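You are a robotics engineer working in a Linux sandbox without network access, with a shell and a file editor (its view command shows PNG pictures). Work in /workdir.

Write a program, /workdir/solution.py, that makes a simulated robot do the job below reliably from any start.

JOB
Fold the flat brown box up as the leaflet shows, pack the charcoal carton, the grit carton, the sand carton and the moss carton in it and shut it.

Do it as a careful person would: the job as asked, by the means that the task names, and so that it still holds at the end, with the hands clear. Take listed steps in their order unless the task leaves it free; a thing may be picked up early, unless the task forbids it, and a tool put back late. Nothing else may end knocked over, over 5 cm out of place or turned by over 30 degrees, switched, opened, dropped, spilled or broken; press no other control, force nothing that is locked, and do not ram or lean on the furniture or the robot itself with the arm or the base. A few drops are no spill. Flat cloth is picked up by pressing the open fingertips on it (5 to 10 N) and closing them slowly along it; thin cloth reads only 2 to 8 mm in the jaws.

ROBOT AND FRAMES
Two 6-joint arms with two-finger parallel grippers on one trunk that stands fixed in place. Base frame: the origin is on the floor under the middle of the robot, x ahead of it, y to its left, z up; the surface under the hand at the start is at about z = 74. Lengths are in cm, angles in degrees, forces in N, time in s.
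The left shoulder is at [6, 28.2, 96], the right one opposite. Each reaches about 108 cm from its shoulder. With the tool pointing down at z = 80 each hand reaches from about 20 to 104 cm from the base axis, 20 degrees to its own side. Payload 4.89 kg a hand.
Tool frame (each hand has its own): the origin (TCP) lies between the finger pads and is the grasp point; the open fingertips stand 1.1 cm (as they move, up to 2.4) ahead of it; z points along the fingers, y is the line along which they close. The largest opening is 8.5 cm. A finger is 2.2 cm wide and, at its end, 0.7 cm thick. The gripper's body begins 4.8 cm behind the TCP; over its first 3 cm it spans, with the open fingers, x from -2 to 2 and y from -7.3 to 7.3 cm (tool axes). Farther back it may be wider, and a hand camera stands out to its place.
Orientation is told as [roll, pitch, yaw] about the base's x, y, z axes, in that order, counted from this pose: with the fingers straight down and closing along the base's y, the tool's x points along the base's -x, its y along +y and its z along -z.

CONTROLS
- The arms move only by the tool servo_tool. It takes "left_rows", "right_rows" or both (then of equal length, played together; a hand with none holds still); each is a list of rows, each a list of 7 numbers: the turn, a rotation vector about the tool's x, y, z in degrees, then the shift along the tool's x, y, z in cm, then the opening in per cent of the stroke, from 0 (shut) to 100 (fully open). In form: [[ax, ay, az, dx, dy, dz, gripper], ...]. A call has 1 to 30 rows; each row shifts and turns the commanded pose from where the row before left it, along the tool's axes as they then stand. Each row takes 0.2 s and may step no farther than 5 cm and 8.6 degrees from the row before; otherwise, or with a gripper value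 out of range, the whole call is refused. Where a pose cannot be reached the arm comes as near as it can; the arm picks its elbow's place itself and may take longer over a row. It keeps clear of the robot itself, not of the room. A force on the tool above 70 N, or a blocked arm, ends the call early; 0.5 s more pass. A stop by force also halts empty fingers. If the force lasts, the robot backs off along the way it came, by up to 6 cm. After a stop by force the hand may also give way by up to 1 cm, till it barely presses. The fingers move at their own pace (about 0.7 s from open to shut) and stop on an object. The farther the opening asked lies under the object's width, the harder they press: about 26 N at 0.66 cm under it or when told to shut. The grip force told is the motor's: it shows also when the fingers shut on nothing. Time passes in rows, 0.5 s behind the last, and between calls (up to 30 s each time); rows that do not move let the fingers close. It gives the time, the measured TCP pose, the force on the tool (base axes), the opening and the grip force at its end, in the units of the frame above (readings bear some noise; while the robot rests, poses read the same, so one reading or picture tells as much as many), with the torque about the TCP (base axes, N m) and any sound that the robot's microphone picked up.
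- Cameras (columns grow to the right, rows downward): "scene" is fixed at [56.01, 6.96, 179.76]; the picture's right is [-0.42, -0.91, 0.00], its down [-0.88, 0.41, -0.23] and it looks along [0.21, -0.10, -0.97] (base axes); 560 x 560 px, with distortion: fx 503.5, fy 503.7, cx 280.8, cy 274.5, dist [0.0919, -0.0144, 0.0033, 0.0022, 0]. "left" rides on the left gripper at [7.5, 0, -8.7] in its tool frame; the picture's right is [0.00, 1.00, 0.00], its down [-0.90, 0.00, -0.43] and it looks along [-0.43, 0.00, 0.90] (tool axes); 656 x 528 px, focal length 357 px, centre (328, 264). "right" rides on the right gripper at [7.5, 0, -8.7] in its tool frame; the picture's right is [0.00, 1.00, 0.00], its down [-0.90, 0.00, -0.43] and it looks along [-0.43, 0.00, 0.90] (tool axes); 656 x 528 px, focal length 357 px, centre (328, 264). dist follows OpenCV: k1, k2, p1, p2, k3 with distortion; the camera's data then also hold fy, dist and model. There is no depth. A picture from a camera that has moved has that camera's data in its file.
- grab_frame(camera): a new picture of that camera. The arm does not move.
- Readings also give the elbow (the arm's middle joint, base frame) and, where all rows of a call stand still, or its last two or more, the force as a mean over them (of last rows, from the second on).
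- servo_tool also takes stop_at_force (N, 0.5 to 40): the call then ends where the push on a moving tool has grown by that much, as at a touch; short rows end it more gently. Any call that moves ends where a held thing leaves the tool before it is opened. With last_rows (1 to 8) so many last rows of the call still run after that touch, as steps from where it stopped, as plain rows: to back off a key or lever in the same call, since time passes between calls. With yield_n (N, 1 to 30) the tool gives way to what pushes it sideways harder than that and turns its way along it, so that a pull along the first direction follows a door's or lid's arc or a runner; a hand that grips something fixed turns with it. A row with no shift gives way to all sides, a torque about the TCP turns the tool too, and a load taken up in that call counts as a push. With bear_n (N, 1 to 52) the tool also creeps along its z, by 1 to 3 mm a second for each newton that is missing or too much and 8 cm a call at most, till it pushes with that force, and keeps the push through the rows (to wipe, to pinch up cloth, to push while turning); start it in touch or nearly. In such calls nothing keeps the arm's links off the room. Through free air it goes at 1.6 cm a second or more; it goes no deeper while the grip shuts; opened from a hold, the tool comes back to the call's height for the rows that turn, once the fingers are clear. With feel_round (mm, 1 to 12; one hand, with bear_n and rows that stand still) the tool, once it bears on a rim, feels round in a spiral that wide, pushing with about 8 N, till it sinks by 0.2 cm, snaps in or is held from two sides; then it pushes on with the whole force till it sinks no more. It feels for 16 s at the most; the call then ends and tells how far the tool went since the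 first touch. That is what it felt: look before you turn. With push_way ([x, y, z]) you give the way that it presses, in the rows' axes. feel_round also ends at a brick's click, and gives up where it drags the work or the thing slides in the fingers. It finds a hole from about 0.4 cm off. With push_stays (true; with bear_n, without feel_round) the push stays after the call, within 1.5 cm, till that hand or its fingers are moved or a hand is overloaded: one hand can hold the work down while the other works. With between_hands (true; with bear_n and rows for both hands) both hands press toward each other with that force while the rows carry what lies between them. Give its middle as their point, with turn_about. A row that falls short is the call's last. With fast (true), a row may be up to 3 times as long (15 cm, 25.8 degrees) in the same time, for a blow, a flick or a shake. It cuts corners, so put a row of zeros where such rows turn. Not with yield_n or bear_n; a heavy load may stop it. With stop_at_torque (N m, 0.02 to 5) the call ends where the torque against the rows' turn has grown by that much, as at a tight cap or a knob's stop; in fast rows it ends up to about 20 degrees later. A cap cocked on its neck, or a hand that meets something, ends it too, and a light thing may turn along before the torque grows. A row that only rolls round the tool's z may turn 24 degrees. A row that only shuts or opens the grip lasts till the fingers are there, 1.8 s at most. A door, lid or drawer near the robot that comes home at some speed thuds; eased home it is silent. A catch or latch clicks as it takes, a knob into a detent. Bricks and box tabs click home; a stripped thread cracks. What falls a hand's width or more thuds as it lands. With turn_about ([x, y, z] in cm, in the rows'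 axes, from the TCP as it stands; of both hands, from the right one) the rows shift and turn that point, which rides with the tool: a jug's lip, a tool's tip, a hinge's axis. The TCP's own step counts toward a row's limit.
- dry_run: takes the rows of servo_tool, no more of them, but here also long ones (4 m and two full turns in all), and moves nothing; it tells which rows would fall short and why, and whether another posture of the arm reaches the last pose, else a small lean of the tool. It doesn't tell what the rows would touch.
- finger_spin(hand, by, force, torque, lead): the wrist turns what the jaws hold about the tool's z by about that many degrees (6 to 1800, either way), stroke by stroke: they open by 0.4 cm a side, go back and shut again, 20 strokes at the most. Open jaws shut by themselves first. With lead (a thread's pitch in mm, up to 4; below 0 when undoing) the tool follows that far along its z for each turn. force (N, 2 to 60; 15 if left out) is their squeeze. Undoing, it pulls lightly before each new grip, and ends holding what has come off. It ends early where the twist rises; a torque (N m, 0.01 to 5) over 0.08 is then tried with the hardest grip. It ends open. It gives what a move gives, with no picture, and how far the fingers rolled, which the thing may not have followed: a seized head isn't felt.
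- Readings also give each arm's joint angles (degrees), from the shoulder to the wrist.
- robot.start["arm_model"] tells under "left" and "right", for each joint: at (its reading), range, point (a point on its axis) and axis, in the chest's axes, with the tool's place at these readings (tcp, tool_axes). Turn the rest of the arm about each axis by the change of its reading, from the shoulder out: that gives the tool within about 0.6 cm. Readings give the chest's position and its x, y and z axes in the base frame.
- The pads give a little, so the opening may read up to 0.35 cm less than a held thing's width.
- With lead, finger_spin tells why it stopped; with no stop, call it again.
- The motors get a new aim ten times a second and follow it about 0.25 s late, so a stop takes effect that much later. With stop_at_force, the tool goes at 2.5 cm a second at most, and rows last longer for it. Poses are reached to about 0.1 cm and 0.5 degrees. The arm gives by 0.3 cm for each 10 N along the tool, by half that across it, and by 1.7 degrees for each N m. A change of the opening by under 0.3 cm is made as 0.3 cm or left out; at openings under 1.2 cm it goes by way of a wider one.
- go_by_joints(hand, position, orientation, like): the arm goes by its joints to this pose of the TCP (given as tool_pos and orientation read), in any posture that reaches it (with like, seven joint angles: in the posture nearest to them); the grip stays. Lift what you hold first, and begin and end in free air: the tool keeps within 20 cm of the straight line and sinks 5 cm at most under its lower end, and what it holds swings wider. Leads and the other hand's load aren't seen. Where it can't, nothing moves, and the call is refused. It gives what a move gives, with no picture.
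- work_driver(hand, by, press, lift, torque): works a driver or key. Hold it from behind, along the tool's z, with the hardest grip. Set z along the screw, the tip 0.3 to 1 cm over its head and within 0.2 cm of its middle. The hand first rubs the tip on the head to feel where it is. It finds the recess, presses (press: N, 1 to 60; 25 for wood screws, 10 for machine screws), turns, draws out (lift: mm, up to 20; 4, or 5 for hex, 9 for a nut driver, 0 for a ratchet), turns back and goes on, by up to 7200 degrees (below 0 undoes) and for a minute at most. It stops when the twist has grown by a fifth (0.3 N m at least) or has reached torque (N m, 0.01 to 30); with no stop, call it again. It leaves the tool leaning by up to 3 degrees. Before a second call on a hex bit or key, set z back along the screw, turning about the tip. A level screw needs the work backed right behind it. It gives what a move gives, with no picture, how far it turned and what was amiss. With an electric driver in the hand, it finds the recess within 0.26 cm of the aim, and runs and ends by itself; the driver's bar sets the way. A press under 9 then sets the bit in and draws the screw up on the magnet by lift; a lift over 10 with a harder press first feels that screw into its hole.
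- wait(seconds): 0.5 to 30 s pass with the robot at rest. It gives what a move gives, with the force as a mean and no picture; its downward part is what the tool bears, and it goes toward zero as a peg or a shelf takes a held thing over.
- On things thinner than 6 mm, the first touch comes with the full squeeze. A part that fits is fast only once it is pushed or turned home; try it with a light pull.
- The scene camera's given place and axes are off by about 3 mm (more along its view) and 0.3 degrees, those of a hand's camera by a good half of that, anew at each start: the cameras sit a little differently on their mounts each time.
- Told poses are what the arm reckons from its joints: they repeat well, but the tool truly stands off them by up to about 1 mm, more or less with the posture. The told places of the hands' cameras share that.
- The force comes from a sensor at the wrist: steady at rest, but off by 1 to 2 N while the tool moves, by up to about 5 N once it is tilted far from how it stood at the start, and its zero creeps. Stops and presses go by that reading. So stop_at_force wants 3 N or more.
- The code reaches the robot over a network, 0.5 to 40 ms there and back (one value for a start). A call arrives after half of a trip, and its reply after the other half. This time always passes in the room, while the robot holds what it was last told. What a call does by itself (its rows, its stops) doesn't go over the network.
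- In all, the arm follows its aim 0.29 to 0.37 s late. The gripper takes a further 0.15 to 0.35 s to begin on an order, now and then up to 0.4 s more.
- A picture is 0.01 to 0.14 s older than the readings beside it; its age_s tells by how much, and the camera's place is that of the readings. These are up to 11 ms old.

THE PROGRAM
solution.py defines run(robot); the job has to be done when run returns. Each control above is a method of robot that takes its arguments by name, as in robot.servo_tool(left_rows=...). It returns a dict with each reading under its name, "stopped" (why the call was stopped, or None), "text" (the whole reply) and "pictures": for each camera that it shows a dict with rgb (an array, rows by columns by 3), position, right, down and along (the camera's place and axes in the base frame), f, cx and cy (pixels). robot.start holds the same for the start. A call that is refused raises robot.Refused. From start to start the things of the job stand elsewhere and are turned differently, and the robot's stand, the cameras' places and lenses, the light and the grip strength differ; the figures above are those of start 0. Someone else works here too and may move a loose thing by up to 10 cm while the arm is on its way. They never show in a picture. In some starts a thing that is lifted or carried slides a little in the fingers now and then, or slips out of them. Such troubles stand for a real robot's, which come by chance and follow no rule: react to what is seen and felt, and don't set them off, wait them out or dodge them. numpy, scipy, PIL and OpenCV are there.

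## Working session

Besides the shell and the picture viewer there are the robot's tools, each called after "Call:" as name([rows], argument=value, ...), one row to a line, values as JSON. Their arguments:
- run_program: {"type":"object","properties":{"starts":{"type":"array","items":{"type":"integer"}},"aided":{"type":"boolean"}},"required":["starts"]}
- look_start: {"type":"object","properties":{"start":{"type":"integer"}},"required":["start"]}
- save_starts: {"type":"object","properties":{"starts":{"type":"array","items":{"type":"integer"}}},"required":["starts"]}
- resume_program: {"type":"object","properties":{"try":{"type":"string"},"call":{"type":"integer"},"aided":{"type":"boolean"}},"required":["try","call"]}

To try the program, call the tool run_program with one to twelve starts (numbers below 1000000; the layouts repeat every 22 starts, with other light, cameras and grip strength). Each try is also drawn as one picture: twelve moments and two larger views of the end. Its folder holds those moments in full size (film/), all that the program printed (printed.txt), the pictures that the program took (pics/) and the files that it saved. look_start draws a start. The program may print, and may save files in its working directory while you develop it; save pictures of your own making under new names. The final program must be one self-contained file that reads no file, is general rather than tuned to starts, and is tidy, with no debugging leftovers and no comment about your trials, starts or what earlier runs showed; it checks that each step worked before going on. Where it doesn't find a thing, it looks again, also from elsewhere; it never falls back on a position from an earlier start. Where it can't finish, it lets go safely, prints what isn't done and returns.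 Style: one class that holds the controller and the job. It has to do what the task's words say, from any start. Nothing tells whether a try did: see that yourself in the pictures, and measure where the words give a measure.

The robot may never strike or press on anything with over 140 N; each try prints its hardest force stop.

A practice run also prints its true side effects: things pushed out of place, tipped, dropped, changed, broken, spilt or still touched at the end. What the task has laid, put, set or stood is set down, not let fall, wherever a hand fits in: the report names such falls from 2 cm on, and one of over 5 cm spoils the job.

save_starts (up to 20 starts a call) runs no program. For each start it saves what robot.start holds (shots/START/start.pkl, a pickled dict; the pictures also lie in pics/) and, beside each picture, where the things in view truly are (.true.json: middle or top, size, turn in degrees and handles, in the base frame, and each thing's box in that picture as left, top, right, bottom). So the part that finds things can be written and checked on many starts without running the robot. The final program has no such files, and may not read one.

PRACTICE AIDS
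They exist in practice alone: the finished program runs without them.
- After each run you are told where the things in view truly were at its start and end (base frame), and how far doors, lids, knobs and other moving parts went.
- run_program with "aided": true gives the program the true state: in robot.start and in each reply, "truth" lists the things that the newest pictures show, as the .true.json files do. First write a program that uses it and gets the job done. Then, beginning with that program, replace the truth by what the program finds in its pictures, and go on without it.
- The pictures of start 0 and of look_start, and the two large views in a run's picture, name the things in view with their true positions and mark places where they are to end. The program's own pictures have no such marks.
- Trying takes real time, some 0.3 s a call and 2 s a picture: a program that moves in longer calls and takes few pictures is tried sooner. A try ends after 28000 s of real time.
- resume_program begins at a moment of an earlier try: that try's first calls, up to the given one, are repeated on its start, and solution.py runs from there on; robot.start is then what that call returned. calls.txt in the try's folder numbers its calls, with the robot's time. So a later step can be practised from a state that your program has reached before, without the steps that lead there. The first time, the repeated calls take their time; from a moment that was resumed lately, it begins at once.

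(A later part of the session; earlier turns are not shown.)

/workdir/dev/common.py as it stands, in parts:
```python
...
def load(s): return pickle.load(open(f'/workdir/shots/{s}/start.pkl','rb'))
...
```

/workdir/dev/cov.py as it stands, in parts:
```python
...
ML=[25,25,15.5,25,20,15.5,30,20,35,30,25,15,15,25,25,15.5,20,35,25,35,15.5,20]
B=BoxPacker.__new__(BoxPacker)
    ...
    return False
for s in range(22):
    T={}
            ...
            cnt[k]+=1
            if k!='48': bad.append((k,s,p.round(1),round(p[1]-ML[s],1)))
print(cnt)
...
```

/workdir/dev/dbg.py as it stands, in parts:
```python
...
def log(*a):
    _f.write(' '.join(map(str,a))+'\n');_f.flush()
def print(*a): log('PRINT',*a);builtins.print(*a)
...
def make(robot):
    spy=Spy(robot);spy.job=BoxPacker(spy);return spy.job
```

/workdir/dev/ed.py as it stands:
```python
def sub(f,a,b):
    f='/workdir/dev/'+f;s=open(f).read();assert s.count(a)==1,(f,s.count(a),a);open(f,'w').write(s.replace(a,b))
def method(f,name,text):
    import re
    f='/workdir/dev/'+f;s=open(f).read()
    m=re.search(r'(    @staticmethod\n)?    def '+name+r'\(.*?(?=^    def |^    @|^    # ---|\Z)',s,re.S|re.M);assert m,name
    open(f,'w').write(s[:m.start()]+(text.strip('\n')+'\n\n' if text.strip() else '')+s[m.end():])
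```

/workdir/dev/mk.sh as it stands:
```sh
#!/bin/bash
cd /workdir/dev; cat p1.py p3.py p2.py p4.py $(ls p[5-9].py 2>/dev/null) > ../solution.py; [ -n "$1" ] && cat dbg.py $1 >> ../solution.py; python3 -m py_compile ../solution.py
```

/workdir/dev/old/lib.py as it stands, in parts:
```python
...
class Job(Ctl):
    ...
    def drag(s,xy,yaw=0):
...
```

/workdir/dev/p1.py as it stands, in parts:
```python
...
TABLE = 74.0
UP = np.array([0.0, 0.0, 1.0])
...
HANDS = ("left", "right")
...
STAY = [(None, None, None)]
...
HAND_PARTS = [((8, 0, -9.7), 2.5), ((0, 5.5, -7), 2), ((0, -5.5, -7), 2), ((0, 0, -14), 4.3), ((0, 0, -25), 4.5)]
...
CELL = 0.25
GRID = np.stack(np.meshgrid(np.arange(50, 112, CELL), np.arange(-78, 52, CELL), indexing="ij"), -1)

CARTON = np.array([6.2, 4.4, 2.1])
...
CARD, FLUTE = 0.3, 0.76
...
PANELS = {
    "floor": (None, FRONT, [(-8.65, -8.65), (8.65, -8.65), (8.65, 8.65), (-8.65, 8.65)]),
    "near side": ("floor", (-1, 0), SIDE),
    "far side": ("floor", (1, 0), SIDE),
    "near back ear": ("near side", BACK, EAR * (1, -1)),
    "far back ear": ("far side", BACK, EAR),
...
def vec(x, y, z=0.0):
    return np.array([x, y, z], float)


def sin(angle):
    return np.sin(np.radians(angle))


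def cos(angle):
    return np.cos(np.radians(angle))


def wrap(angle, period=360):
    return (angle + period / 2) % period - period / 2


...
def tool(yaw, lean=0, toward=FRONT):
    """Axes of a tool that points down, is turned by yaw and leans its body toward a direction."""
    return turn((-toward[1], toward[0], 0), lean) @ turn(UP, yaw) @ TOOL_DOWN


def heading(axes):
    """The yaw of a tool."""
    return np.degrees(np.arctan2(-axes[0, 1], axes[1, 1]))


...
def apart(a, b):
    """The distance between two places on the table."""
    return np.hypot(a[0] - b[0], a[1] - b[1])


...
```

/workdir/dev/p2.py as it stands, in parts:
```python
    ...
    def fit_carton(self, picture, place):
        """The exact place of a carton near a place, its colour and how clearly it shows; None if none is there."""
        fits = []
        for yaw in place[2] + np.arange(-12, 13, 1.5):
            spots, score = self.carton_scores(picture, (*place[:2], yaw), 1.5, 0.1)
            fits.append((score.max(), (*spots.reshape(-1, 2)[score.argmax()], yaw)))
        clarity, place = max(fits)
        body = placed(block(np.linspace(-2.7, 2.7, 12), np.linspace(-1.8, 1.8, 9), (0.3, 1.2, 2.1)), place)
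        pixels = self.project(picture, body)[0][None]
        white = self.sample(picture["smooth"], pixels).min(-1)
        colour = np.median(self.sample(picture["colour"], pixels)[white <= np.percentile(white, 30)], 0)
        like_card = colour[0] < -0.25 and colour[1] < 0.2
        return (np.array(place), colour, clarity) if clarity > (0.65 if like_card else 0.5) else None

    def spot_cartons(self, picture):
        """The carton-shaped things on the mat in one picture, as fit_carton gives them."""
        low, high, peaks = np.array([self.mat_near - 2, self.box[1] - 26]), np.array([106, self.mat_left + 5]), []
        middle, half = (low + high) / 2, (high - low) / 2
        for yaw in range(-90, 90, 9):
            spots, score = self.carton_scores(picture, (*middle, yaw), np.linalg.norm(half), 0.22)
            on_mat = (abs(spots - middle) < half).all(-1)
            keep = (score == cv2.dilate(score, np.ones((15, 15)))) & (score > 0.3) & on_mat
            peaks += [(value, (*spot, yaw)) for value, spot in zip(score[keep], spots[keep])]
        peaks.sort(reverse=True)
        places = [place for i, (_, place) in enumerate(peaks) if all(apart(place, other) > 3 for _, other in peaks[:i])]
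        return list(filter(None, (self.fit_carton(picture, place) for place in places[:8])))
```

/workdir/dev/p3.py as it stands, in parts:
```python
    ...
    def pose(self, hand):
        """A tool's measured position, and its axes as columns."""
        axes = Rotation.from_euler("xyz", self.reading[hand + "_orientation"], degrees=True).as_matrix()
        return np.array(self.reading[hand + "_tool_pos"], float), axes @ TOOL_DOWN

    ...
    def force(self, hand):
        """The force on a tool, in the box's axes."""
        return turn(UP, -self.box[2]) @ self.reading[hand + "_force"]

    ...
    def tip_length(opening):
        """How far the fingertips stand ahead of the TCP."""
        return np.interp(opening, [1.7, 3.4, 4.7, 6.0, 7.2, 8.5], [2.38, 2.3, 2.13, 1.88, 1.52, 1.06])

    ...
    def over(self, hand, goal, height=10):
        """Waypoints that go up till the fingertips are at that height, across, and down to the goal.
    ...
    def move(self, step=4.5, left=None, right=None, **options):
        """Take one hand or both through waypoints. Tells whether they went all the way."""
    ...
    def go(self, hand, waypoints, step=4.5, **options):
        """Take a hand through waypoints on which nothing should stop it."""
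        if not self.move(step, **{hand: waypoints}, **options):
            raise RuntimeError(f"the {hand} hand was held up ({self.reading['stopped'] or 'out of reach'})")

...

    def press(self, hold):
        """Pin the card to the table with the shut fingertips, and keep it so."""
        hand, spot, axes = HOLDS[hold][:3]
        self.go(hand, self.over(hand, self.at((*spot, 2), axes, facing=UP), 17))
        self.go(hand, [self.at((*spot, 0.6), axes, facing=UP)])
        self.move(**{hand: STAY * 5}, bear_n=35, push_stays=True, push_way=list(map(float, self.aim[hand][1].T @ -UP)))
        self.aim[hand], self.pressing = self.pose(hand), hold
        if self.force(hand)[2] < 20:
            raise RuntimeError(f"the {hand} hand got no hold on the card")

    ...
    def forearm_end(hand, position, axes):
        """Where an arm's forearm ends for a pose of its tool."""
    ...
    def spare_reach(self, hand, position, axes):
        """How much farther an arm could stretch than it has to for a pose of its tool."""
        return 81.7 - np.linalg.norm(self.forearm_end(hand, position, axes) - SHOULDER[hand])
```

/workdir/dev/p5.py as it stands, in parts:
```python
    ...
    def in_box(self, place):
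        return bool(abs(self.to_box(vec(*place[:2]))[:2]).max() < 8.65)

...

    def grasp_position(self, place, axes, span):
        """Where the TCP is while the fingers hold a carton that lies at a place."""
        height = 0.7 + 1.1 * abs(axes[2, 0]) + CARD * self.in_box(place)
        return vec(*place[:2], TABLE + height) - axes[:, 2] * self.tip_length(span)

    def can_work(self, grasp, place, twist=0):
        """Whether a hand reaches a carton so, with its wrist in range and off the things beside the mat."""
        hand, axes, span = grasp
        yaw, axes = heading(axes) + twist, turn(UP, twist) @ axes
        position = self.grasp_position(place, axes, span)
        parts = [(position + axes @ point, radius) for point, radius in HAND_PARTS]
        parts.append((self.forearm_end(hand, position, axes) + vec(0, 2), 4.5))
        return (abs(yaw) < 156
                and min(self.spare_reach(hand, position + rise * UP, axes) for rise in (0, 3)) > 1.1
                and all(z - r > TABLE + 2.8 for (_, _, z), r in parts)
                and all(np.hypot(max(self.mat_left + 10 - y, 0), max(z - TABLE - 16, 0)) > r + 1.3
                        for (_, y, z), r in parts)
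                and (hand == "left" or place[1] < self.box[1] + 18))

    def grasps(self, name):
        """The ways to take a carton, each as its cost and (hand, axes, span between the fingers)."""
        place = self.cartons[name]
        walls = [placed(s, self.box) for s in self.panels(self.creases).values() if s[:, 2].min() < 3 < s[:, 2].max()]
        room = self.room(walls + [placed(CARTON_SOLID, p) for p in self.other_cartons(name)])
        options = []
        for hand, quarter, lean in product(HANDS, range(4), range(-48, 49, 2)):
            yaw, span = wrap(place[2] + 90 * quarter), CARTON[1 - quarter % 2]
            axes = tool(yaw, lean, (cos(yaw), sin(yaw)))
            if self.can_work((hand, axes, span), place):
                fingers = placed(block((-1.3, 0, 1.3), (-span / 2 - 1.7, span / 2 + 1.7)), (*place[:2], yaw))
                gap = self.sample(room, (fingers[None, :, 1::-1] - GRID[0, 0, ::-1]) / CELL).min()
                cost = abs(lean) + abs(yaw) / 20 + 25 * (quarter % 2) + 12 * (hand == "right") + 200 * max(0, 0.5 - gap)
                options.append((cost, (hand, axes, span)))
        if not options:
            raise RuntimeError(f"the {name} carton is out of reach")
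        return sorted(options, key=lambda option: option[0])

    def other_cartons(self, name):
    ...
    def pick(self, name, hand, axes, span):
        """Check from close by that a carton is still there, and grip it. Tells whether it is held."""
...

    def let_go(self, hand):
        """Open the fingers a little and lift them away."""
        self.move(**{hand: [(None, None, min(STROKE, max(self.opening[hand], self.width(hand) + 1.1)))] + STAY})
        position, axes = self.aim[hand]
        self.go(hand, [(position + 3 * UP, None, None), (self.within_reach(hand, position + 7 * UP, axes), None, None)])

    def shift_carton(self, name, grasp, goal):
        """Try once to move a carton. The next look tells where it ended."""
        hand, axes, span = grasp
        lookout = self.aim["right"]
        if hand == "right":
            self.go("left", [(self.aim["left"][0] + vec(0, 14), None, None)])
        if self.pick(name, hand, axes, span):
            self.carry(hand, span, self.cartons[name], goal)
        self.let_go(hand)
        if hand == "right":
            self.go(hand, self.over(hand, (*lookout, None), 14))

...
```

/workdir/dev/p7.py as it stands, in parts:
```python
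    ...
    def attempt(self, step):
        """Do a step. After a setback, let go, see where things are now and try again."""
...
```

```bash
cd /workdir/dev && python3 - <<'E'
s=open('cov.py').read()
s=s.replace("for s in range(22):","""def free(hand,position,axes,m=0.6):
    parts = [(position + axes @ point, radius) for point, radius in HAND_PARTS]
    parts.append((B.forearm_end(hand, position, axes) + vec(0, 2), 4.5))
    return (B.spare_reach(hand, position, axes) > m and all(z - r > TABLE + 2.8 for (_, _, z), r in parts)
                and all(np.hypot(max(B.mat_left + 10 - y, 0), max(z - TABLE - 16, 0)) > r + 1.3 for (_, y, z), r in parts))
def top(place,short):
    for hand,way,lean,roll in product(HANDS,range(90,300,10),range(20,61,5),(90,-90)):
        back=vec(cos(way),sin(way));axes=tool(way+roll,lean,back)
        if abs(wrap(way+roll))<156 and free(hand,vec(*place[:2],TABLE+2.1+0.5)+short*back-2.38*axes[:,2],axes): return hand[0],way,lean
def skew(place,short):
    for hand,way,lean,roll in product(HANDS,range(90,300,5),range(20,61,5),(0,180)):
        back=vec(cos(way),sin(way));axes=tool(way+roll,lean,back)
        if abs(wrap(way+roll))<156 and free(hand,B.grasp_position(place+short*back,axes,6),axes): return hand[0],way,lean
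for s in range(22):""",1)
s=s.replace("bad.append((k,s,p.round(1),round(p[1]-ML[s],1)))","bad.append((k,s,p.round(1),round(p[1]-ML[s],1),top(p,0),top(p,1),skew(p,0),skew(p,1.5)))")
open('cov2.py','w').write(s)
E
python3 cov2.py
```

```text
Counter({'48': 610, 'none': 20, 'skew15': 16, 'skew45': 9, '60': 1})
60 1 [105.    0.1 -60. ] -24.9 ('l', 150, 45) ('l', 150, 40) ('l', 145, 50) ('l', 145, 40)
none 0 [ 107.5   10.2 -100. ] -14.8 ('l', 180, 45) ('l', 180, 40) None None
none 1 [107.9   2.4 -60. ] -22.6 None None None ('l', 155, 50)
none 2 [104.9   6.2  -1. ] -9.3 None None None None
none 4 [106.6   6.4  72. ] -13.6 None ('l', 180, 45) None None
none 10 [106.8  15.7 -89. ] -9.3 ('l', 200, 45) ('l', 190, 35) None ('l', 195, 35)
none 13 [107.6  11.    0. ] -14.0 ('l', 180, 45) ('l', 180, 40) None None
none 13 [107.8  11.5   0. ] -13.5 ('l', 180, 45) ('l', 180, 40) None None
none 15 [101.6  19.5  97. ] 4.0 ('l', 180, 20) ('l', 180, 20) None ('l', 210, 20)
none 15 [101.3  19.1  97. ] 3.6 ('l', 170, 20) ('l', 180, 20) None ('l', 210, 20)
none 16 [ 105.9    6.  -124. ] -14.0 ('l', 180, 45) ('l', 180, 40) None None
none 16 [ 105.8    8.1 -124. ] -11.9 None ('l', 190, 40) None None
none 16 [ 105.2    8.6 -124. ] -11.4 ('l', 190, 45) ('l', 190, 40) None None
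none 18 [ 108.5   18.1 -178. ] -6.9 None ('l', 200, 45) None None
none 18 [ 110.    17.5 -178. ] -7.5 None None None None
none 20 [ 101.5    9.9 -104. ] -5.6 ('l', 120, 30) ('l', 110, 35) ('l', 205, 45) ('l', 120, 25)
none 21 [106.6   6.9 119. ] -13.1 ('l', 180, 45) ('l', 180, 40) None None
none 21 [106.7  10.4 119. ] -9.6 None ('l', 190, 45) None None
none 21 [107.1  15.5 119. ] -4.5 None None None None
none 21 [107.2   2.5 119. ] -17.5 None None None None
none 21 [108.   6. 119.] -14.0 None None None None
skew15 0 [ 103.1   11.4 -100. ] -13.6 ('l', 130, 30) ('l', 130, 30) ('l', 165, 25) ('l', 155, 20)
skew15 2 [101.1   5.3  -1. ] -10.2 ('l', 140, 25) ('l', 120, 30) ('l', 195, 35) ('l', 155, 20)
skew15 2 [99.7 17.3 -1. ] 1.8 ('l', 150, 20) ('l', 160, 20) ('l', 190, 20) ('l', 190, 20)
skew15 7 [ 95.7  21.7 -14. ] 1.7 ('l', 150, 20) ('l', 160, 20) ('l', 190, 20) ('l', 190, 20)
skew15 7 [ 76.9  29.7 161. ] 9.7 None ('l', 260, 45) ('l', 255, 35) ('l', 245, 30)
skew15 11 [106.1 -10.9 151. ] -25.9 ('r', 170, 45) ('r', 170, 40) ('r', 190, 35) ('r', 175, 35)
skew15 11 [104.6  -5.3 151. ] -20.3 ('r', 180, 40) ('r', 170, 45) ('r', 200, 35) ('r', 180, 35)
skew15 15 [ 80.9  25.3 156. ] 9.8 None ('l', 260, 45) ('l', 255, 35) ('l', 245, 30)
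skew15 15 [99.  17.1 97. ] 1.6 ('l', 150, 20) ('l', 160, 20) ('l', 190, 20) ('l', 190, 20)
skew15 15 [97.8 17.3 97. ] 1.8 ('l', 150, 20) ('l', 160, 20) ('l', 190, 20) ('l', 190, 20)
skew15 15 [101.2  13.7  97. ] -1.8 ('l', 120, 25) ('l', 130, 20) ('l', 120, 25) ('l', 125, 20)
skew15 16 [78.3 29.1 58. ] 9.1 ('l', 260, 45) ('l', 250, 40) ('l', 255, 30) ('l', 245, 25)
skew15 17 [  87.9   41.7 -126. ] 6.7 ('l', 250, 35) ('l', 200, 25) ('l', 240, 25) ('l', 230, 25)
skew15 17 [  76.4   42.5 -126. ] 7.5 ('l', 250, 35) ('l', 240, 30) ('l', 245, 25) ('l', 235, 25)
skew15 17 [ 108.4   22.3 -151. ] -12.7 ('l', 180, 35) ('l', 170, 30) ('l', 180, 35) ('l', 175, 30)
skew15 18 [ 72.   36.6 163. ] 11.6 None None ('l', 270, 35) ('l', 260, 30)
skew45 1 [105.1   1.8 -60. ] -23.2 ('l', 150, 45) ('l', 150, 40) ('l', 150, 45) ('l', 150, 40)
skew45 4 [  97.3   27.1 -145. ] 7.1 ('l', 240, 35) ('l', 220, 30) ('l', 240, 25) ('l', 230, 25)
skew45 4 [103.1  12.6  72. ] -7.4 ('l', 130, 30) ('l', 120, 30) ('l', 205, 40) ('l', 145, 20)
skew45 4 [103.2  15.2  72. ] -4.8 ('l', 130, 30) ('l', 120, 30) ('l', 205, 50) ('l', 125, 25)
skew45 6 [106.5  19.3 -51. ] -10.7 ('l', 180, 30) ('l', 160, 25) ('l', 185, 30) ('l', 180, 25)
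skew45 14 [102.8  13.2  51. ] -11.8 ('l', 130, 30) ('l', 120, 30) ('l', 175, 25) ('l', 125, 25)
skew45 15 [96.3 19.6 97. ] 4.1 ('l', 180, 20) ('l', 180, 20) ('l', 220, 20) ('l', 210, 20)
skew45 17 [ 106.3   14.7 -151. ] -20.3 ('l', 150, 35) ('l', 140, 30) ('l', 145, 35) ('l', 140, 30)
skew45 17 [ 108.2   20.7 -151. ] -14.3 ('l', 170, 35) ('l', 160, 30) ('l', 175, 35) ('l', 170, 30)
```

```bash
cd /workdir/dev && mkdir -p bak13 && cp p?.py bak13/ && cat ed.py && python3 - <<'E'
from ed import *
method('p5.py','grasp_position','''    def grasp_position(self, place, axes, span):
        """Where the TCP is while the fingers hold a carton that lies at a place. With no span they rest on its top."""
        point = vec(*place[:2], TABLE + 0.7 + 1.1 * abs(axes[2, 0]) + CARD * self.in_box(place))
        if not span:
            point += vec(*-1.3 * axes[:2, 2], CARTON[2])
        return point - axes[:, 2] * self.tip_length(span)
''')
sub('p5.py','''        if not options:
            raise RuntimeError(f"the {name} carton is out of reach")
        return sorted(options, key=lambda option: option[0])
''','''        return sorted(options, key=lambda option: option[0]) or [(0, self.fingertip_grasp(name))]

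    def fingertip_grasp(self, name):
        """A way to put the shut fingertips on a carton that lies too far off to be gripped."""
        for lean, hand, way, yaw in product(range(20, 61, 3), HANDS, range(150, 281, 5), (90, -90, 120, -120, 150)):
            grasp = hand, tool(yaw, lean, (cos(way), sin(way))), 0
            if self.can_work(grasp, self.cartons[name]):
                return grasp
        raise RuntimeError(f"the {name} carton is out of reach")
''')
E
cat > cov3.py <<'E'
exec(open('cov.py').read().split("print(cnt)")[0])
for k,s,p,d in sorted(bad,key=lambda b:b[0]):
    B.mat_left=ML[s];B.box=np.array([70,ML[s]-32,0.]);B.cartons={'a':p};t=time.time()
    try: h,a,_=B.fingertip_grasp('a');r=(h,round(heading(a)),a[:,2])
    except RuntimeError: r=None
    print(k,s,p,d,r,round(time.time()-t,2))
E
python3 cov3.py
```

```text
def sub(f,a,b):
    f='/workdir/dev/'+f;s=open(f).read();assert s.count(a)==1,(f,s.count(a),a);open(f,'w').write(s.replace(a,b))
def method(f,name,text):
    import re
    f='/workdir/dev/'+f;s=open(f).read()
    m=re.search(r'(    @staticmethod\n)?    def '+name+r'\(.*?(?=^    def |^    @|^    # ---|\Z)',s,re.S|re.M);assert m,name
    open(f,'w').write(s[:m.start()]+(text.strip('\n')+'\n\n' if text.strip() else '')+s[m.end():])
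60 1 [105.    0.1 -60. ] -24.9 ('left', 99, array([ 0.6 , -0.35, -0.72])) 0.28
none 0 [ 107.5   10.2 -100. ] -14.8 ('left', 92, array([ 0.65, -0.06, -0.75])) 0.26
none 1 [107.9   2.4 -60. ] -22.6 ('left', 103, array([ 0.72, -0.34, -0.6 ])) 0.4
none 2 [104.9   6.2  -1. ] -9.3 ('left', 85, array([ 0.75,  0.13, -0.64])) 0.37
none 4 [106.6   6.4  72. ] -13.6 ('left', 90, array([ 0.69, -0.  , -0.72])) 0.3
none 10 [106.8  15.7 -89. ] -9.3 ('left', 88, array([ 0.56,  0.1 , -0.82])) 0.19
none 13 [107.6  11.    0. ] -14.0 ('left', 90, array([ 0.66, -0.  , -0.75])) 0.26
none 13 [107.8  11.5   0. ] -13.5 ('left', 90, array([ 0.66, -0.  , -0.75])) 0.26
none 15 [101.6  19.5  97. ] 4.0 ('left', 90, array([ 0.34, -0.03, -0.94])) 0.0
none 15 [101.3  19.1  97. ] 3.6 ('left', 91, array([ 0.34, -0.06, -0.94])) 0.0
none 16 [ 105.9    6.  -124. ] -14.0 ('left', 90, array([ 0.69, -0.  , -0.72])) 0.28
none 16 [ 105.8    8.1 -124. ] -11.9 ('left', 88, array([ 0.65,  0.06, -0.75])) 0.26
none 16 [ 105.2    8.6 -124. ] -11.4 ('left', 89, array([ 0.61,  0.05, -0.79])) 0.22
none 18 [ 108.5   18.1 -178. ] -6.9 ('left', 80, array([ 0.72,  0.26, -0.64])) 0.36
none 18 [ 110.    17.5 -178. ] -7.5 None 0.5
none 20 [ 101.5    9.9 -104. ] -5.6 ('left', 92, array([ 0.34, -0.2 , -0.92])) 0.04
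none 21 [106.6   6.9 119. ] -13.1 ('left', 90, array([ 0.69, -0.  , -0.72])) 0.29
none 21 [106.7  10.4 119. ] -9.6 ('left', 86, array([ 0.68,  0.12, -0.72])) 0.29
none 21 [107.1  15.5 119. ] -4.5 ('left', -137, array([ 0.81,  0.29, -0.52])) 0.48
none 21 [107.2   2.5 119. ] -17.5 ('left', 134, array([ 0.79, -0.14, -0.6 ])) 0.41
none 21 [108.   6. 119.] -14.0 None 0.5
skew15 0 [ 103.1   11.4 -100. ] -13.6 ('left', 93, array([ 0.38, -0.22, -0.9 ])) 0.07
skew15 2 [101.1   5.3  -1. ] -10.2 ('left', 93, array([ 0.38, -0.22, -0.9 ])) 0.07
skew15 2 [99.7 17.3 -1. ] 1.8 ('left', 92, array([ 0.3 , -0.17, -0.94])) 0.0
skew15 7 [ 95.7  21.7 -14. ] 1.7 ('left', 92, array([ 0.3 , -0.17, -0.94])) 0.0
skew15 7 [ 76.9  29.7 161. ] 9.7 ('left', 88, array([ 0.17,  0.3 , -0.94])) 0.01
skew15 11 [106.1 -10.9 151. ] -25.9 ('right', 87, array([ 0.51,  0.14, -0.85])) 0.17
skew15 11 [104.6  -5.3 151. ] -20.3 ('right', 88, array([ 0.56,  0.1 , -0.82])) 0.2
skew15 15 [ 80.9  25.3 156. ] 9.8 ('left', 89, array([ 0.14,  0.31, -0.94])) 0.01
skew15 15 [99.  17.1 97. ] 1.6 ('left', 92, array([ 0.3 , -0.17, -0.94])) 0.0
skew15 15 [97.8 17.3 97. ] 1.8 ('left', 92, array([ 0.3 , -0.17, -0.94])) 0.0
skew15 15 [101.2  13.7  97. ] -1.8 ('left', 92, array([ 0.3 , -0.17, -0.94])) 0.0
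skew15 16 [78.3 29.1 58. ] 9.1 ('left', 88, array([ 0.24,  0.24, -0.94])) 0.01
skew15 17 [  87.9   41.7 -126. ] 6.7 ('left', 89, array([ 0.32,  0.12, -0.94])) 0.01
skew15 17 [  76.4   42.5 -126. ] 7.5 ('left', 88, array([ 0.3 ,  0.17, -0.94])) 0.01
skew15 17 [ 108.4   22.3 -151. ] -12.7 ('left', 92, array([ 0.52, -0.09, -0.85])) 0.15
skew15 18 [ 72.   36.6 163. ] 11.6 ('left', 89, array([ 0.08,  0.48, -0.87])) 0.13
skew45 1 [105.1   1.8 -60. ] -23.2 ('left', 97, array([ 0.57, -0.33, -0.75])) 0.25
skew45 4 [  97.3   27.1 -145. ] 7.1 ('left', 89, array([ 0.31,  0.14, -0.94])) 0.01
skew45 4 [103.1  12.6  72. ] -7.4 ('left', 92, array([ 0.35, -0.17, -0.92])) 0.04
skew45 4 [103.2  15.2  72. ] -4.8 ('left', 92, array([ 0.34, -0.2 , -0.92])) 0.04
skew45 6 [106.5  19.3 -51. ] -10.7 ('left', 93, array([ 0.42, -0.24, -0.87])) 0.11
skew45 14 [102.8  13.2  51. ] -11.8 ('left', 92, array([ 0.34, -0.2 , -0.92])) 0.04
skew45 15 [96.3 19.6 97. ] 4.1 ('left', 90, array([ 0.34, -0.03, -0.94])) 0.0
skew45 17 [ 106.3   14.7 -151. ] -20.3 ('left', 94, array([ 0.46, -0.26, -0.85])) 0.14
skew45 17 [ 108.2   20.7 -151. ] -14.3 ('left', 151, array([ 0.5 , -0.18, -0.85])) 0.14
```

```bash
cd /workdir/dev && python3 - <<'E'
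from ed import *
sub('p5.py','''                and (hand == "left" or place[1] < self.box[1] + 18))''','''                and (hand == "left" or place[1] < self.box[1] + 18 and axes[2, 2] < -cos(45)))''')
sub('p5.py','''        """Whether a hand reaches a carton so, with its wrist in range and off the things beside the mat."""''','''        """Whether a hand reaches a carton so, with its wrist in range, off the lid and off the things beside the mat."""''')
sub('p5.py','''    def let_go(self, hand):''','''    def drag(self, hand, axes, place, goal):
        """Slide a carton part of the way to a goal, with the shut fingertips pressed on its top."""
        start = self.grasp_position(place, axes, 0)
        end = start + vec(*(goal - place)[:2]) * min(1, 10 / apart(goal, place))
        self.go(hand, self.over(hand, (start + 0.5 * UP, axes, 0.0), 18) + STAY)
        self.bear(hand, STAY * 4 + [(end, None, None)], 8)

    def let_go(self, hand):''')
sub('p5.py','''        if self.pick(name, hand, axes, span):
''','''        if not span:
            self.drag(hand, axes, self.cartons[name], goal)
        elif self.pick(name, hand, axes, span):
''')
sub('p3.py','''    def press(self, hold):''','''    def bear(self, hand, waypoints, force, **options):
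        """Take a hand through waypoints while it pushes down with a force."""
        downward = list(map(float, self.aim[hand][1].T @ -UP))
        self.move(0.6, **{hand: waypoints}, bear_n=force, push_way=downward, **options)
        self.aim[hand] = self.pose(hand)

    def press(self, hold):''')
sub('p3.py','''        self.move(**{hand: STAY * 5}, bear_n=35, push_stays=True, push_way=list(map(float, self.aim[hand][1].T @ -UP)))
        self.aim[hand], self.pressing = self.pose(hand), hold
''','''        self.bear(hand, STAY * 5, 35, push_stays=True)
        self.pressing = hold
''')
sub('p1.py','np.arange(50, 112, CELL)','np.arange(50, 116, CELL)')
sub('p2.py','np.array([106, self.mat_left + 5])','np.array([112, self.mat_left + 12])')
E
grep -n "106\|112" p*.py; cat cset.py; cat ct.py
```

```text
p2.py:284:        low, high, peaks = np.array([self.mat_near - 2, self.box[1] - 26]), np.array([112, self.mat_left + 12]), []
p7.py:9:            wall = np.interp(angle, (22, 106, 135, 160), (24, 30, 62, 88))
p7.py:23:        self.go("right", [on_lid(a) for a in (112, 124, 136, 148, 161.5)], step=1)
# builds an index of pictures with true carton places
from data import *
import json
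items=[]
for run in sorted(glob.glob('../runs/0[3-9]*')+glob.glob('../runs/1*')):
    if not os.path.exists(run+'/pics.pkl') or int(run[8:11])<33: continue
    try: G=groups(run)
    except Exception as e: continue
    seen=set()
    for g in G:
        w=g[-1]['where'].split('>')[-1];T=g[-1]['T']
        if not T or not('survey' in w or 'pick' in w): continue
        C={k[:-7]:np.array([*t['centre'][:2],t['yaw']]) for k,t in T.items() if 'carton' in k}
        if len(C)<4: continue
        key=(str([np.round(c[:2]/2).tolist() for c in C.values()]),len(g[-1]['creases']),str(np.round(np.array(json.load(open(g[0]['file'][:-3]+'json'))['position'])/3)))
        if key in seen: continue
        seen.add(key);items.append(g)
for d in sorted(glob.glob('../shots/*')):
    n=int(d.split('/')[-1]);T=truth(n)
    F=[t['centre'][1] for c in CAMERAS for t in json.load(open(f'../shots/{n%22}/pics/000_{c}.true.json'))['things'] if t['name']=='finial']
    b=T['flat brown box']
    items.append([dict(n=0,cam=c,where='start',T=T,box=np.array([*b['centre'][:2],wrap(b['yaw']-180)]),creases={},width=dict(left=8.5,right=8.5),mat=(66.5 if n%22 in(4,7,16) else 61.8,min(F)-8.3),packed={},file=f'{d}/pics/000_{c}.png') for c in CAMERAS])
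pickle.dump(items,open('cset.pkl','wb'));print(len(items))
import os;os.environ['OMP_NUM_THREADS']='1';os.environ['OPENBLAS_NUM_THREADS']='1'
from data import *
import multiprocessing as mp
cv2.setNumThreads(1)
def one(g):
    B,P,t,C=setup(g);R=[]
    for p,e in zip(P,g[:2]):
        S=B.spot_cartons(p);used=set()
        for n,c in C.items():
            px=B.project(p,placed(CARTON_SOLID,c))[0][None]
            vis=B.sample(p['clear'],px).min()>.9
            m=[i for i,s in enumerate(S) if apart(s[0],c)<2];used|=set(m)
            if m or vis: R.append(dict(f=e['file'],cam=p['camera'],n=n,vis=vis,c=c,s=S[m[0]] if m else None,inbox=B.in_box(c),w=e['where'],px=px.mean(1)[0]))
        R+=[dict(f=e['file'],cam=p['camera'],n='false',s=s,w=e['where'],px=B.project(p,vec(*s[0][:2],76))[0]) for i,s in enumerate(S) if i not in used]
    return R
if __name__=='__main__':
    items=pickle.load(open('cset.pkl','rb'))[::int(sys.argv[1])];t=time.time()
    R=sum(mp.Pool().map(one,items),[]);pickle.dump(R,open('ct.pkl','wb'));print(time.time()-t,len(items))
```

```bash
cd /workdir/dev && nproc && python3 cset.py && timeout 560 python3 ct.py 1; cat > ctr.py <<'E'
import pickle,numpy as np,collections
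R=pickle.load(open('ct.pkl','rb'))
T=[r for r in R if r['n']!='false']
print('true',len(T),'missed',sum(r['s'] is None for r in T),'clarity pct',np.percentile([r['s'][2] for r in T if r['s']],[0,1,5,25,50]).round(2))
F=[r for r in R if r['n']=='false'];print('false',len(F))
for r in sorted(F,key=lambda r:-r['s'][2])[:25]: print(r['f'][-36:],r['s'][0].round(1),r['s'][1].round(2),round(r['s'][2],2),r['w'][-22:])
E
python3 ctr.py
```

```text
2
522
409.7526686191559 522
true 2151 missed 27 clarity pct [0.5  0.52 0.66 0.76 0.83]
false 199
./runs/066_start13/pics/210_left.png [ 81.9  36.5 -88.5] [-0.09  0.02] 0.57 _things:602>survey:568
./runs/035_start19/pics/201_left.png [ 82.1  46.6 -88.5] [-0.01  0.  ] 0.56 _things:571>survey:535
./runs/066_start13/pics/182_left.png [ 81.9  36.5 -90. ] [-0.07  0.03] 0.56 _things:602>survey:568
./runs/066_start13/pics/224_left.png [ 82.   36.6 -88.5] [-0.08  0.  ] 0.56 _things:602>survey:568
./runs/070_start64/pics/278_left.png [ 82.   26.5 -90. ] [-0.02  0.01] 0.55 _things:603>survey:568
../runs/066_start5/pics/210_left.png [ 81.9  26.5 -90. ] [-0.03 -0.01] 0.55 _things:602>survey:568
./runs/033_start20/pics/025_left.png [ 81.9  26.4 -88.5] [-0.01  0.01] 0.55 _things:564>survey:531
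../runs/065_start5/pics/010_left.png [ 81.7  26.5 -88.5] [-0.04  0.01] 0.55 _things:599>survey:559
./runs/066_start13/pics/196_left.png [ 81.9  36.5 -88.5] [-0.06  0.03] 0.55 _things:602>survey:568
../runs/065_start1/pics/274_left.png [ 82.1  36.4 -90. ] [-0.02  0.02] 0.55 _things:599>survey:559
./runs/070_start64/pics/223_left.png [ 82.   26.5 -90. ] [-0.    0.02] 0.55 _things:603>survey:568
../runs/065_start5/pics/084_left.png [ 81.9  26.4 -90. ] [-0.02 -0.  ] 0.55 _things:599>survey:559
./runs/056_start21/pics/002_left.png [ 82.1  31.4 -90. ] [-0.01  0.  ] 0.54 _things:599>survey:559
./runs/070_start46/pics/218_left.png [ 82.   26.5 -91.5] [-0.07  0.01] 0.54 _things:603>survey:568
./runs/070_start64/pics/212_left.png [ 82.1  26.5 -90. ] [0.   0.02] 0.54 _things:603>survey:568
./runs/066_start13/pics/002_left.png [ 82.1  36.5 -90. ] [-0.1   0.02] 0.54 _things:602>survey:568
./runs/034_start20/pics/025_left.png [ 81.9  26.4 -88.5] [-0.02  0.03] 0.54 _things:571>survey:535
./runs/070_start61/pics/231_left.png [ 82.   46.7 -88.5] [-0.05  0.01] 0.54 _things:603>survey:568
../runs/065_start5/pics/161_left.png [ 81.9  26.4 -88.5] [-0.04 -0.  ] 0.54 _things:599>survey:559
./runs/066_start18/pics/002_left.png [ 81.9  36.4 -88.5] [0.   0.02] 0.54 _things:602>survey:568
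./runs/033_start20/pics/037_left.png [ 82.   26.4 -90. ] [-0.04  0.  ] 0.54 _things:564>survey:531
./runs/070_start64/pics/291_left.png [ 82.   26.5 -90. ] [-0.02  0.01] 0.54 _things:603>survey:568
./runs/070_start64/pics/251_left.png [ 82.   26.5 -90. ] [-0.    0.02] 0.54 _things:603>survey:568
../runs/065_start5/pics/373_left.png [ 82.   26.4 -90. ] [-0.01  0.  ] 0.54 _things:599>survey:559
../runs/065_start5/pics/193_left.png [ 81.9  26.4 -88.5] [-0.03 -0.  ] 0.54 _things:599>survey:559
```

```bash
cd /workdir/dev && python3 - <<'E'
import pickle,numpy as np,re,collections
ML=[25,25,15.5,25,20,15.5,30,20,35,30,25,15,15,25,25,15.5,20,35,25,35,15.5,20]
R=pickle.load(open('ct.pkl','rb'))
F=[r for r in R if r['n']=='false']
G=collections.defaultdict(list)
for r in F:
    s=int(re.search(r'(?:start|shots/)(\d+)',r['f']).group(1))%22
    p=r['s'][0];G[(round(p[0]/2)*2,round(p[1]-ML[s]))].append((round(r['s'][2],2),r['f'][-34:],r['s'][1].round(2)))
for k,v in sorted(G.items()): print(k,len(v),max(v,key=lambda x:x[0]))
T=[r for r in R if r['n']!='false' and r['s'] is None]
for r in T: print('miss',r['f'][-34:],r['n'],r['c'],r['inbox'],r['px'].round())
E
```

```text
(64, -2) 1 (np.float32(0.52), '/runs/065_start5/pics/377_left.png', array([0.37, 0.04]))
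(82, 11) 124 (np.float32(0.57), 'runs/066_start13/pics/210_left.png', array([-0.09,  0.02]))
(82, 12) 62 (np.float32(0.56), 'runs/035_start19/pics/201_left.png', array([-0.01,  0.  ]))
(86, 11) 3 (np.float32(0.52), 'runs/066_start16/pics/179_left.png', array([-0.2 ,  0.07]))
(86, 12) 7 (np.float32(0.53), '/runs/056_start7/pics/006_left.png', array([-0.02,  0.01]))
(88, 11) 1 (np.float32(0.51), '/runs/056_start7/pics/222_left.png', array([0., 0.]))
(88, 12) 1 (np.float32(0.5), 'runs/070_start60/pics/188_left.png', array([-0.1 ,  0.04]))
miss runs/035_start19/pics/201_left.png grit [ 76.2  22.7 -15. ] False [340. 175.]
miss runs/035_start19/pics/201_left.png moss [  66.7   25.7 -156. ] False [366.  96.]
miss runs/035_start19/pics/205_left.png grit [ 76.2  22.7 -15. ] False [166. 230.]
miss uns/035_start19/pics/206_right.png grit [ 76.2  22.7 -15. ] False [573. 229.]
miss uns/035_start19/pics/206_right.png moss [  66.7   25.7 -156. ] False [616. 161.]
miss runs/035_start19/pics/229_left.png grit [ 80.  21. -19.] False [234. 201.]
miss uns/035_start19/pics/230_right.png grit [ 80.  21. -19.] False [568. 203.]
miss runs/035_start19/pics/233_left.png grit [ 80.  21. -19.] False [169. 254.]
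miss uns/035_start19/pics/234_right.png grit [ 80.  21. -19.] False [563. 256.]
miss runs/035_start19/pics/237_left.png grit [ 80.  21. -19.] False [318. 172.]
miss uns/035_start19/pics/238_right.png grit [ 80.  21. -19.] False [589. 174.]
miss runs/035_start20/pics/181_left.png grit [ 82.    2.2 167. ] False [288. 219.]
miss runs/035_start20/pics/181_left.png sand [ 73.5   6.8 130. ] False [320. 156.]
miss uns/035_start20/pics/182_right.png grit [ 82.    2.2 167. ] False [615. 217.]
miss runs/035_start20/pics/185_left.png grit [ 82.    2.2 167. ] False [169. 270.]
miss uns/035_start20/pics/186_right.png grit [ 82.    2.2 167. ] False [556. 268.]
miss uns/035_start20/pics/186_right.png sand [ 73.5   6.8 130. ] False [606. 214.]
miss runs/035_start20/pics/189_left.png grit [ 82.    2.2 167. ] False [309. 204.]
miss runs/035_start20/pics/189_left.png sand [ 73.5   6.8 130. ] False [344. 138.]
miss uns/035_start20/pics/190_right.png grit [ 82.    2.2 167. ] False [582. 188.]
miss uns/035_start20/pics/194_right.png grit [ 82.    2.2 167. ] False [545. 303.]
miss uns/035_start20/pics/194_right.png sand [ 73.5   6.8 130. ] False [593. 253.]
miss runs/035_start20/pics/197_left.png grit [ 82.    2.2 167. ] False [245. 219.]
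miss uns/035_start20/pics/198_right.png grit [ 82.    2.2 167. ] False [573. 217.]
miss runs/035_start4/pics/187_right.png charcoal [  79.7    8.8 -121. ] False [609. 199.]
miss uns/072_start50/pics/259_right.png charcoal [ 72.9  -1.1 -89. ] True [503. 147.]
miss uns/072_start50/pics/259_right.png grit [66.2 -1.1 91. ] True [515.  89.]
```

```bash
cd /workdir/dev && python3 - <<'E'
from ed import *
sub('p2.py','''        like_card = colour[0] < -0.25 and colour[1] < 0.2
        return (np.array(place), colour, clarity) if clarity > (0.65 if like_card else 0.5) else None''','''        like_card, off_mat = colour[0] < -0.25 and colour[1] < 0.2, place[1] > self.mat_left + 7
        return (np.array(place), colour, clarity) if clarity > (0.65 if like_card or off_mat else 0.5) else None''')
sub('p2.py','''things on the mat in one picture''','''things on or by the mat in one picture''')
sub('p2.py','''            on_mat = (abs(spots - middle) < half).all(-1)
            keep = (score == cv2.dilate(score, np.ones((15, 15)))) & (score > 0.3) & on_mat''','''            in_bounds = (abs(spots - middle) < half).all(-1)
            keep = (score == cv2.dilate(score, np.ones((15, 15)))) & (score > 0.3) & in_bounds''')
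E
sed -n 234,252p ../runs/073_start1101/calls.txt | cut -c1-150
cat > x3.py <<'E'
def run(robot):
    c=make(robot)
    c.__dict__.update(box=np.array([70.2,-7.4,0.]),creases={**{n:90 for n in PANELS if n not in('floor','lid')},'back wall':22},mat_near=62,mat_left=25.25,clicks=2,bench=np.array([69,-17,0.]))
    try:
        c.attempt(c.pack) and c.attempt(c.shut)
    except Exception: log(traceback.format_exc());print('CRASH',traceback.format_exc()[-200:])
E
./mk.sh x3.py
```

```text
234 468.9 s servo_tool
235 469.8 s servo_tool
236 471.3 s servo_tool
237 471.3 s grab_frame
238 471.3 s grab_frame
239 471.4 s grab_frame
240 474.7 s servo_tool
241 474.7 s grab_frame
242 474.7 s grab_frame
243 474.8 s grab_frame
244 479.8 s servo_tool
245 479.8 s grab_frame
246 479.9 s grab_frame
247 479.9 s grab_frame
248 485.8 s servo_tool
249 485.8 s grab_frame
250 485.8 s grab_frame
251 485.9 s grab_frame
252 492.8 s servo_tool
```

```bash
cd /workdir/dev && sed -n 215,240p ../runs/073_start1101/calls.txt | cut -c1-150 | tr '\n' ';'
```

```text
215 437.4 s grab_frame;216 440.8 s servo_tool;217 440.8 s grab_frame;218 440.8 s grab_frame;219 440.9 s grab_frame;220 446.1 s servo_tool;221 446.1 s grab_frame;222 446.2 s grab_frame;223 446.2 s grab_frame;224 452.2 s servo_tool;225 452.2 s grab_frame;226 452.3 s grab_frame;227 452.3 s grab_frame;228 459.3 s servo_tool;229 459.3 s grab_frame;230 459.4 s grab_frame;231 459.4 s grab_frame;232 467.0 s servo_tool;233 467.9 s servo_tool;234 468.9 s servo_tool;235 469.8 s servo_tool;236 471.3 s servo_tool;237 471.3 s grab_frame;238 471.3 s grab_frame;239 471.4 s grab_frame;240 474.7 s servo_tool;
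```

```bash
cd /workdir/dev && sed -n 196,216p ../runs/073_start1101/calls.txt | cut -c1-150 | tr '\n' ';'; wc -l ../runs/073_start1101/calls.txt
```

```text
196 411.9 s servo_tool;197 413.4 s servo_tool;198 414.5 s servo_tool;199 418.1 s servo_tool;200 418.2 s grab_frame;201 418.2 s grab_frame;202 418.2 s grab_frame;203 421.2 s servo_tool;204 424.9 s servo_tool;205 424.9 s grab_frame;206 426.0 s servo_tool;207 427.7 s servo_tool;208 429.2 s servo_tool;209 430.4 s servo_tool;210 431.5 s servo_tool;211 435.2 s servo_tool;212 437.2 s servo_tool;213 437.3 s grab_frame;214 437.3 s grab_frame;215 437.4 s grab_frame;216 440.8 s servo_tool;315 ../runs/073_start1101/calls.txt
```

Call:
resume_program(try="073_start1101", call=215, aided=true)

```text
start 1101: the program ran to its end; ended at 538 s after 52 calls; force stops 1, the hardest at 70 N; side effects: none; picture: runs/074_start1101/film.png
truly, at the start (base frame, cm): flat brown box middle [73.1, -14.1, 74.1], turned -170.0 degrees; charcoal carton middle [69.2, 13.2, 75.0], turned -4.0 degrees; flat brown box inside top [73.1, -14.2, 74.3], turned -170.0 degrees; grit carton middle [81.9, 13.0, 75.0], turned 149.0 degrees; sand carton middle [68.2, 25.5, 75.0], turned -3.0 degrees; moss carton middle [100.3, 4.1, 75.0], turned -60.0 degrees; corner post middle [81.8, 36.5, 81.9], turned -90.0 degrees; finial middle [72.8, 33.4, 75.4], turned -90.0 degrees; finial middle [68.2, 33.4, 75.4], turned -90.0 degrees; corner post middle [86.4, 36.5, 81.9], turned -90.0 degrees; finial middle [72.8, 38.0, 75.4], turned -90.0 degrees; finial middle [68.2, 38.0, 75.4], turned -90.0 degrees; corner post middle [91.0, 36.5, 81.9], turned -90.0 degrees; post holder middle [88.7, 36.5, 75.1], turned -90.0 degrees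; top frame middle [72.2, 52.2, 74.5], turned -90.0 degrees; corner post middle [95.6, 36.5, 81.9], turned -90.0 degrees
truly, at the end (base frame, cm): flat brown box middle [70.2, -7.3, 74.1], turned -179.0 degrees; flat brown box lid middle [70.2, -8.0, 79.6], turned to 91.5 degrees (shut 90.0, open 0.0); flat brown box wall top middle [70.0, 1.1, 79.5], turned to 86.9 degrees (shut 90.0, open 0.0); flat brown box right lid wing middle [62.0, -7.7, 77.5], turned to 89.9 degrees (shut 90.0, open 0.0); flat brown box right side middle [61.5, -7.4, 76.8], turned to 90.3 degrees (shut 90.0, open 0.0); flat brown box lid flap middle [70.1, 0.2, 77.5], turned to 88.1 degrees (shut 90.0, open 0.0); flat brown box back wall middle [70.3, -16.0, 76.8], turned to 87.5 degrees (shut 90.0, open 0.0); flat brown box right back ear middle [64.6, -15.7, 76.8], turned to 89.6 degrees (shut 90.0, open 0.0); flat brown box inner wall middle [70.0, 0.7, 76.9], turned to 92.3 degrees (shut 90.0, open 0.0); flat brown box front wall middle [70.0, 1.4, 76.8], turned to 89.5 degrees (shut 90.0, open 0.0); flat brown box right front ear middle [64.3, 1.0, 76.8], turned to 89.6 degrees (shut 90.0, open 0.0); flat brown box left side middle [78.8, -7.2, 76.8], turned to 90.3 degrees (shut 90.0, open 0.0); leaflet middle [112.3, -25.7, 87.3], turned -74.0 degrees
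truly, parts that move: flat brown box lid turns from 90 (shut) to 0 (open) degrees: 0 at the start, -2.4 to 91.9 on the way, 91.5 at the end; flat brown box right lid wing turns from 90 (shut) to 0 (open) degrees: 0 at the start, 0 to 167.6 on the way, 89.9 at the end; flat brown box inner wall turns from 90 (shut) to 0 (open) degrees: -0 at the start, -0.6 to 110 on the way, 92.3 at the end; flat brown box back wall turns from 90 (shut) to 0 (open) degrees: -0 at the start, -0.1 to 91 on the way, 87.5 at the end; flat brown box wall top turns from 90 (shut) to 0 (open) degrees: -0 at the start, -0 to 98.3 on the way, 86.9 at the end; flat brown box lid flap turns from 90 (shut) to 0 (open) degrees: 0 at the start, 0 to 153.2 on the way, 88.1 at the end; flat brown box left lid wing turns from 90 (shut) to 0 (open) degrees: 0 at the start, 0 to 170.3 on the way, 91.5 at the end; flat brown box right back ear turns from 90 (shut) to 0 (open) degrees: 0 at the start, -78.9 to 167.3 on the way, 89.6 at the end
```

```bash
cd /workdir/dev && head -36 ../runs/074_start1101/log.txt | cut -c1-260; cat ../runs/074_start1101/printed.txt
```

```text
1 t=439 attempt:1115>pack:810>find_things:612>survey:576 l [ 3.79 19.99 39.01] F[ 0.7 -0.5  0.3] w8.51 r [  3.82 -26.01  38.98] F[-0.1  0.   1.3] w8.51 
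  BOX True [70.08 -7.4   0.68] true [70.2, -7.4, 74.1] 1 tilt 0 FW=90 IW=91 LBE=88 LFE=90 LLW=92 L=-1 LF=82 RFE=90 RLW=90 WT=88
  CARTONS True charcoal [ 73.34 -11.35 -90.  ] e[-0.06  0.05] grit [ 66.86 -11.17 -90.  ] e[-0.04  0.03] sand [ 73.36  -4.02 -88.5 ] e[-0.04 -0.02] moss [106.89   9.11 -60.  ] e[-0.31 -0.19]
5 t=445 attempt:1115>pack:815>shift_carton:754>drag:738 l [36.22 16.14  3.47] F[ 1.  -0.1  0.1] w0.0 
6 t=450 attempt:1115>pack:815>shift_carton:754>drag:739>bear:241 l [26.91 19.45  1.7 ] F[ 1.2 -0.2 -0.1] w0.0 
7 t=452 attempt:1115>pack:815>shift_carton:757>let_go:743 l [26.92 19.45  1.7 ] F[ 1.4 -0.4  0.1] w1.09 
8 t=453 attempt:1115>pack:815>shift_carton:757>let_go:745 l [26.89 19.48  8.67] F[ 1.2 -0.5 -0.3] w1.09 
9 t=456 attempt:1115>pack:816>find_things:612>survey:576 l [ 4.18 19.99 39.01] F[ 0.5 -0.7  0.2] w8.51 r [  3.62 -26.07  38.99] F[-0.2  0.   0.9] w8.51 
  BOX True [70.08 -7.41  0.68] true [70.2, -7.4, 74.1] 1 tilt 0 FW=90 IW=91 LBE=88 LFE=90 LLW=92 L=-1 LF=82 RFE=90 RLW=90 WT=88
  CARTONS True charcoal [ 73.44 -11.35 -90.  ] e[0.04 0.05] grit [ 66.84 -11.15 -90.  ] e[-0.06  0.05] sand [ 73.35  -4.02 -88.5 ] e[-0.05 -0.02] moss [101.46  10.21 -67.5 ] e[-0.24 -0.19]
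13 t=461 attempt:1115>pack:815>shift_carton:755>pick:698 l [26.11 15.07 10.07] F[ 0.2 -1.2 -0.4] w8.03 
15 t=463 attempt:1115>pack:815>shift_carton:755>pick:705 l [31.34 17.28  4.33] F[ 0.8 -0.7 -1. ] w8.03 
16 t=464 attempt:1115>pack:815>shift_carton:755>pick:706 l [31.33 17.28  1.87] F[ 0.7 -0.2 -0.2] w8.03 
17 t=467 attempt:1115>pack:815>shift_carton:755>pick:708 l [31.64 17.41  1.37] F[ 1.2 -0.   2.4] w6.11 
18 t=469 attempt:1115>pack:815>shift_carton:756>carry:729 l [19.66 21.46  4.51] F[ 0.8 -0.9 -0.4] w6.11 
19 t=472 ttempt:1115>pack:815>shift_carton:756>carry:729>set_down:713 l [19.68 21.46  1.41] F[ 0.5 -0.7  0.3] w6.11 stopped in row 7 (left hand): the force on the tool changed by as much as was asked; the commanded pose now lies on the row's line, as far along
20 t=473 attempt:1115>pack:815>shift_carton:757>let_go:743 l [19.51 21.39  1.68] F[ 0.3 -0.7 -0.5] w7.2 
21 t=474 attempt:1115>pack:815>shift_carton:757>let_go:745 l [19.49 21.42  8.62] F[ 0.9 -0.6 -0.9] w7.2 
22 t=477 attempt:1115>pack:816>find_things:612>survey:576 l [ 4.08 20.12 38.94] F[1.1 0.1 0.2] w8.48 r [  3.63 -26.05  38.99] F[0.  0.1 1. ] w8.51 
  BOX True [70.07 -7.39  0.7 ] true [70.2, -7.4, 74.1] 1 tilt 0 FW=90 IW=91 LBE=88 LFE=90 LLW=92 LS=90 L=-1 LF=82 RFE=90 RLW=90 WT=88
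  CARTONS True charcoal [ 73.44 -11.37 -87.  ] e[0.04 0.03] grit [ 66.84 -11.15 -90.  ] e[-0.06  0.05] sand [ 73.26  -4.02 -88.5 ] e[-0.14 -0.02] moss [ 89.57  14.31 -66.  ] e[-0.13 -0.09]
26 t=482 attempt:1115>pack:815>shift_carton:755>pick:698 l [19.77 21.49 11.07] F[ 0.8 -0.6  0.4] w6.21 
28 t=483 attempt:1115>pack:815>shift_carton:755>pick:705 l [19.76 21.46  3.53] F[ 0.8 -0.2  0.6] w6.21 
29 t=485 attempt:1115>pack:815>shift_carton:755>pick:706 l [19.77 21.48  1.08] F[1.  0.1 0.9] w6.21 
30 t=486 attempt:1115>pack:815>shift_carton:755>pick:708 l [19.78 21.48  0.74] F[0.7 0.2 1.4] w4.32 
31 t=490 attempt:1115>pack:815>shift_carton:756>carry:729 l [-3.4   3.4   8.03] F[ 0.7 -0.2  0.2] w4.32 
32 t=494 ttempt:1115>pack:815>shift_carton:756>carry:729>set_down:713 l [-3.38  3.38  1.06] F[ 1.  -0.   1.2] w4.32 stopped in row 15 (left hand): the force on the tool changed by as much as was asked; the commanded pose now lies on the row's line, as far alon
33 t=495 attempt:1115>pack:815>shift_carton:757>let_go:743 l [-3.38  3.37  1.25] F[ 0.8 -0.4  0.6] w5.44 
34 t=496 attempt:1115>pack:815>shift_carton:757>let_go:745 l [-3.37  3.37  8.23] F[ 0.6 -0.2  0.2] w5.44 
35 t=500 attempt:1115>pack:816>find_things:612>survey:576 l [ 4.29 19.96 38.97] F[ 0.9 -0.7  0.9] w8.51 r [  3.65 -26.06  38.99] F[0.3 0.2 1. ] w8.51 
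  BOX True [70.08 -7.41  0.66] true [70.2, -7.4, 74.1] 1 tilt 0 FW=90 IW=91 LBE=88 LFE=90 LLW=92 LS=90 L=-1 LF=82 RFE=90 RLW=90 WT=88
  CARTONS True charcoal [ 73.34 -11.37 -88.5 ] e[-0.06  0.03] grit [ 67.04 -11.15 -88.5 ] e[0.14 0.05] sand [ 73.35  -4.02 -88.5 ] e[-0.05 -0.02] moss [ 66.83  -4.01 -88.5 ] e[ 0.13 -0.01]
39 t=506 attempt:1115>shut:1075 l [-0.04  9.73  4.54] F[ 1.4 -0.2  1.6] w6.05 r [  0.   -33.02   2.56] F[-0.1  0.   1.2] w0.0 
40 t=510 attempt:1115>shut:1077 r [ -0.   -12.21  14.72] F[ 1.7 -1.4  0. ] w0.0 
41 t=514 attempt:1115>shut:1080 r [0.04 2.4  9.63] F[ 1.7 -1.8  1.4] w0.0 
42 t=517 attempt:1115>shut:1081 l [0.   8.01 6.96] F[1.6 1.2 1.9] w6.05 
```

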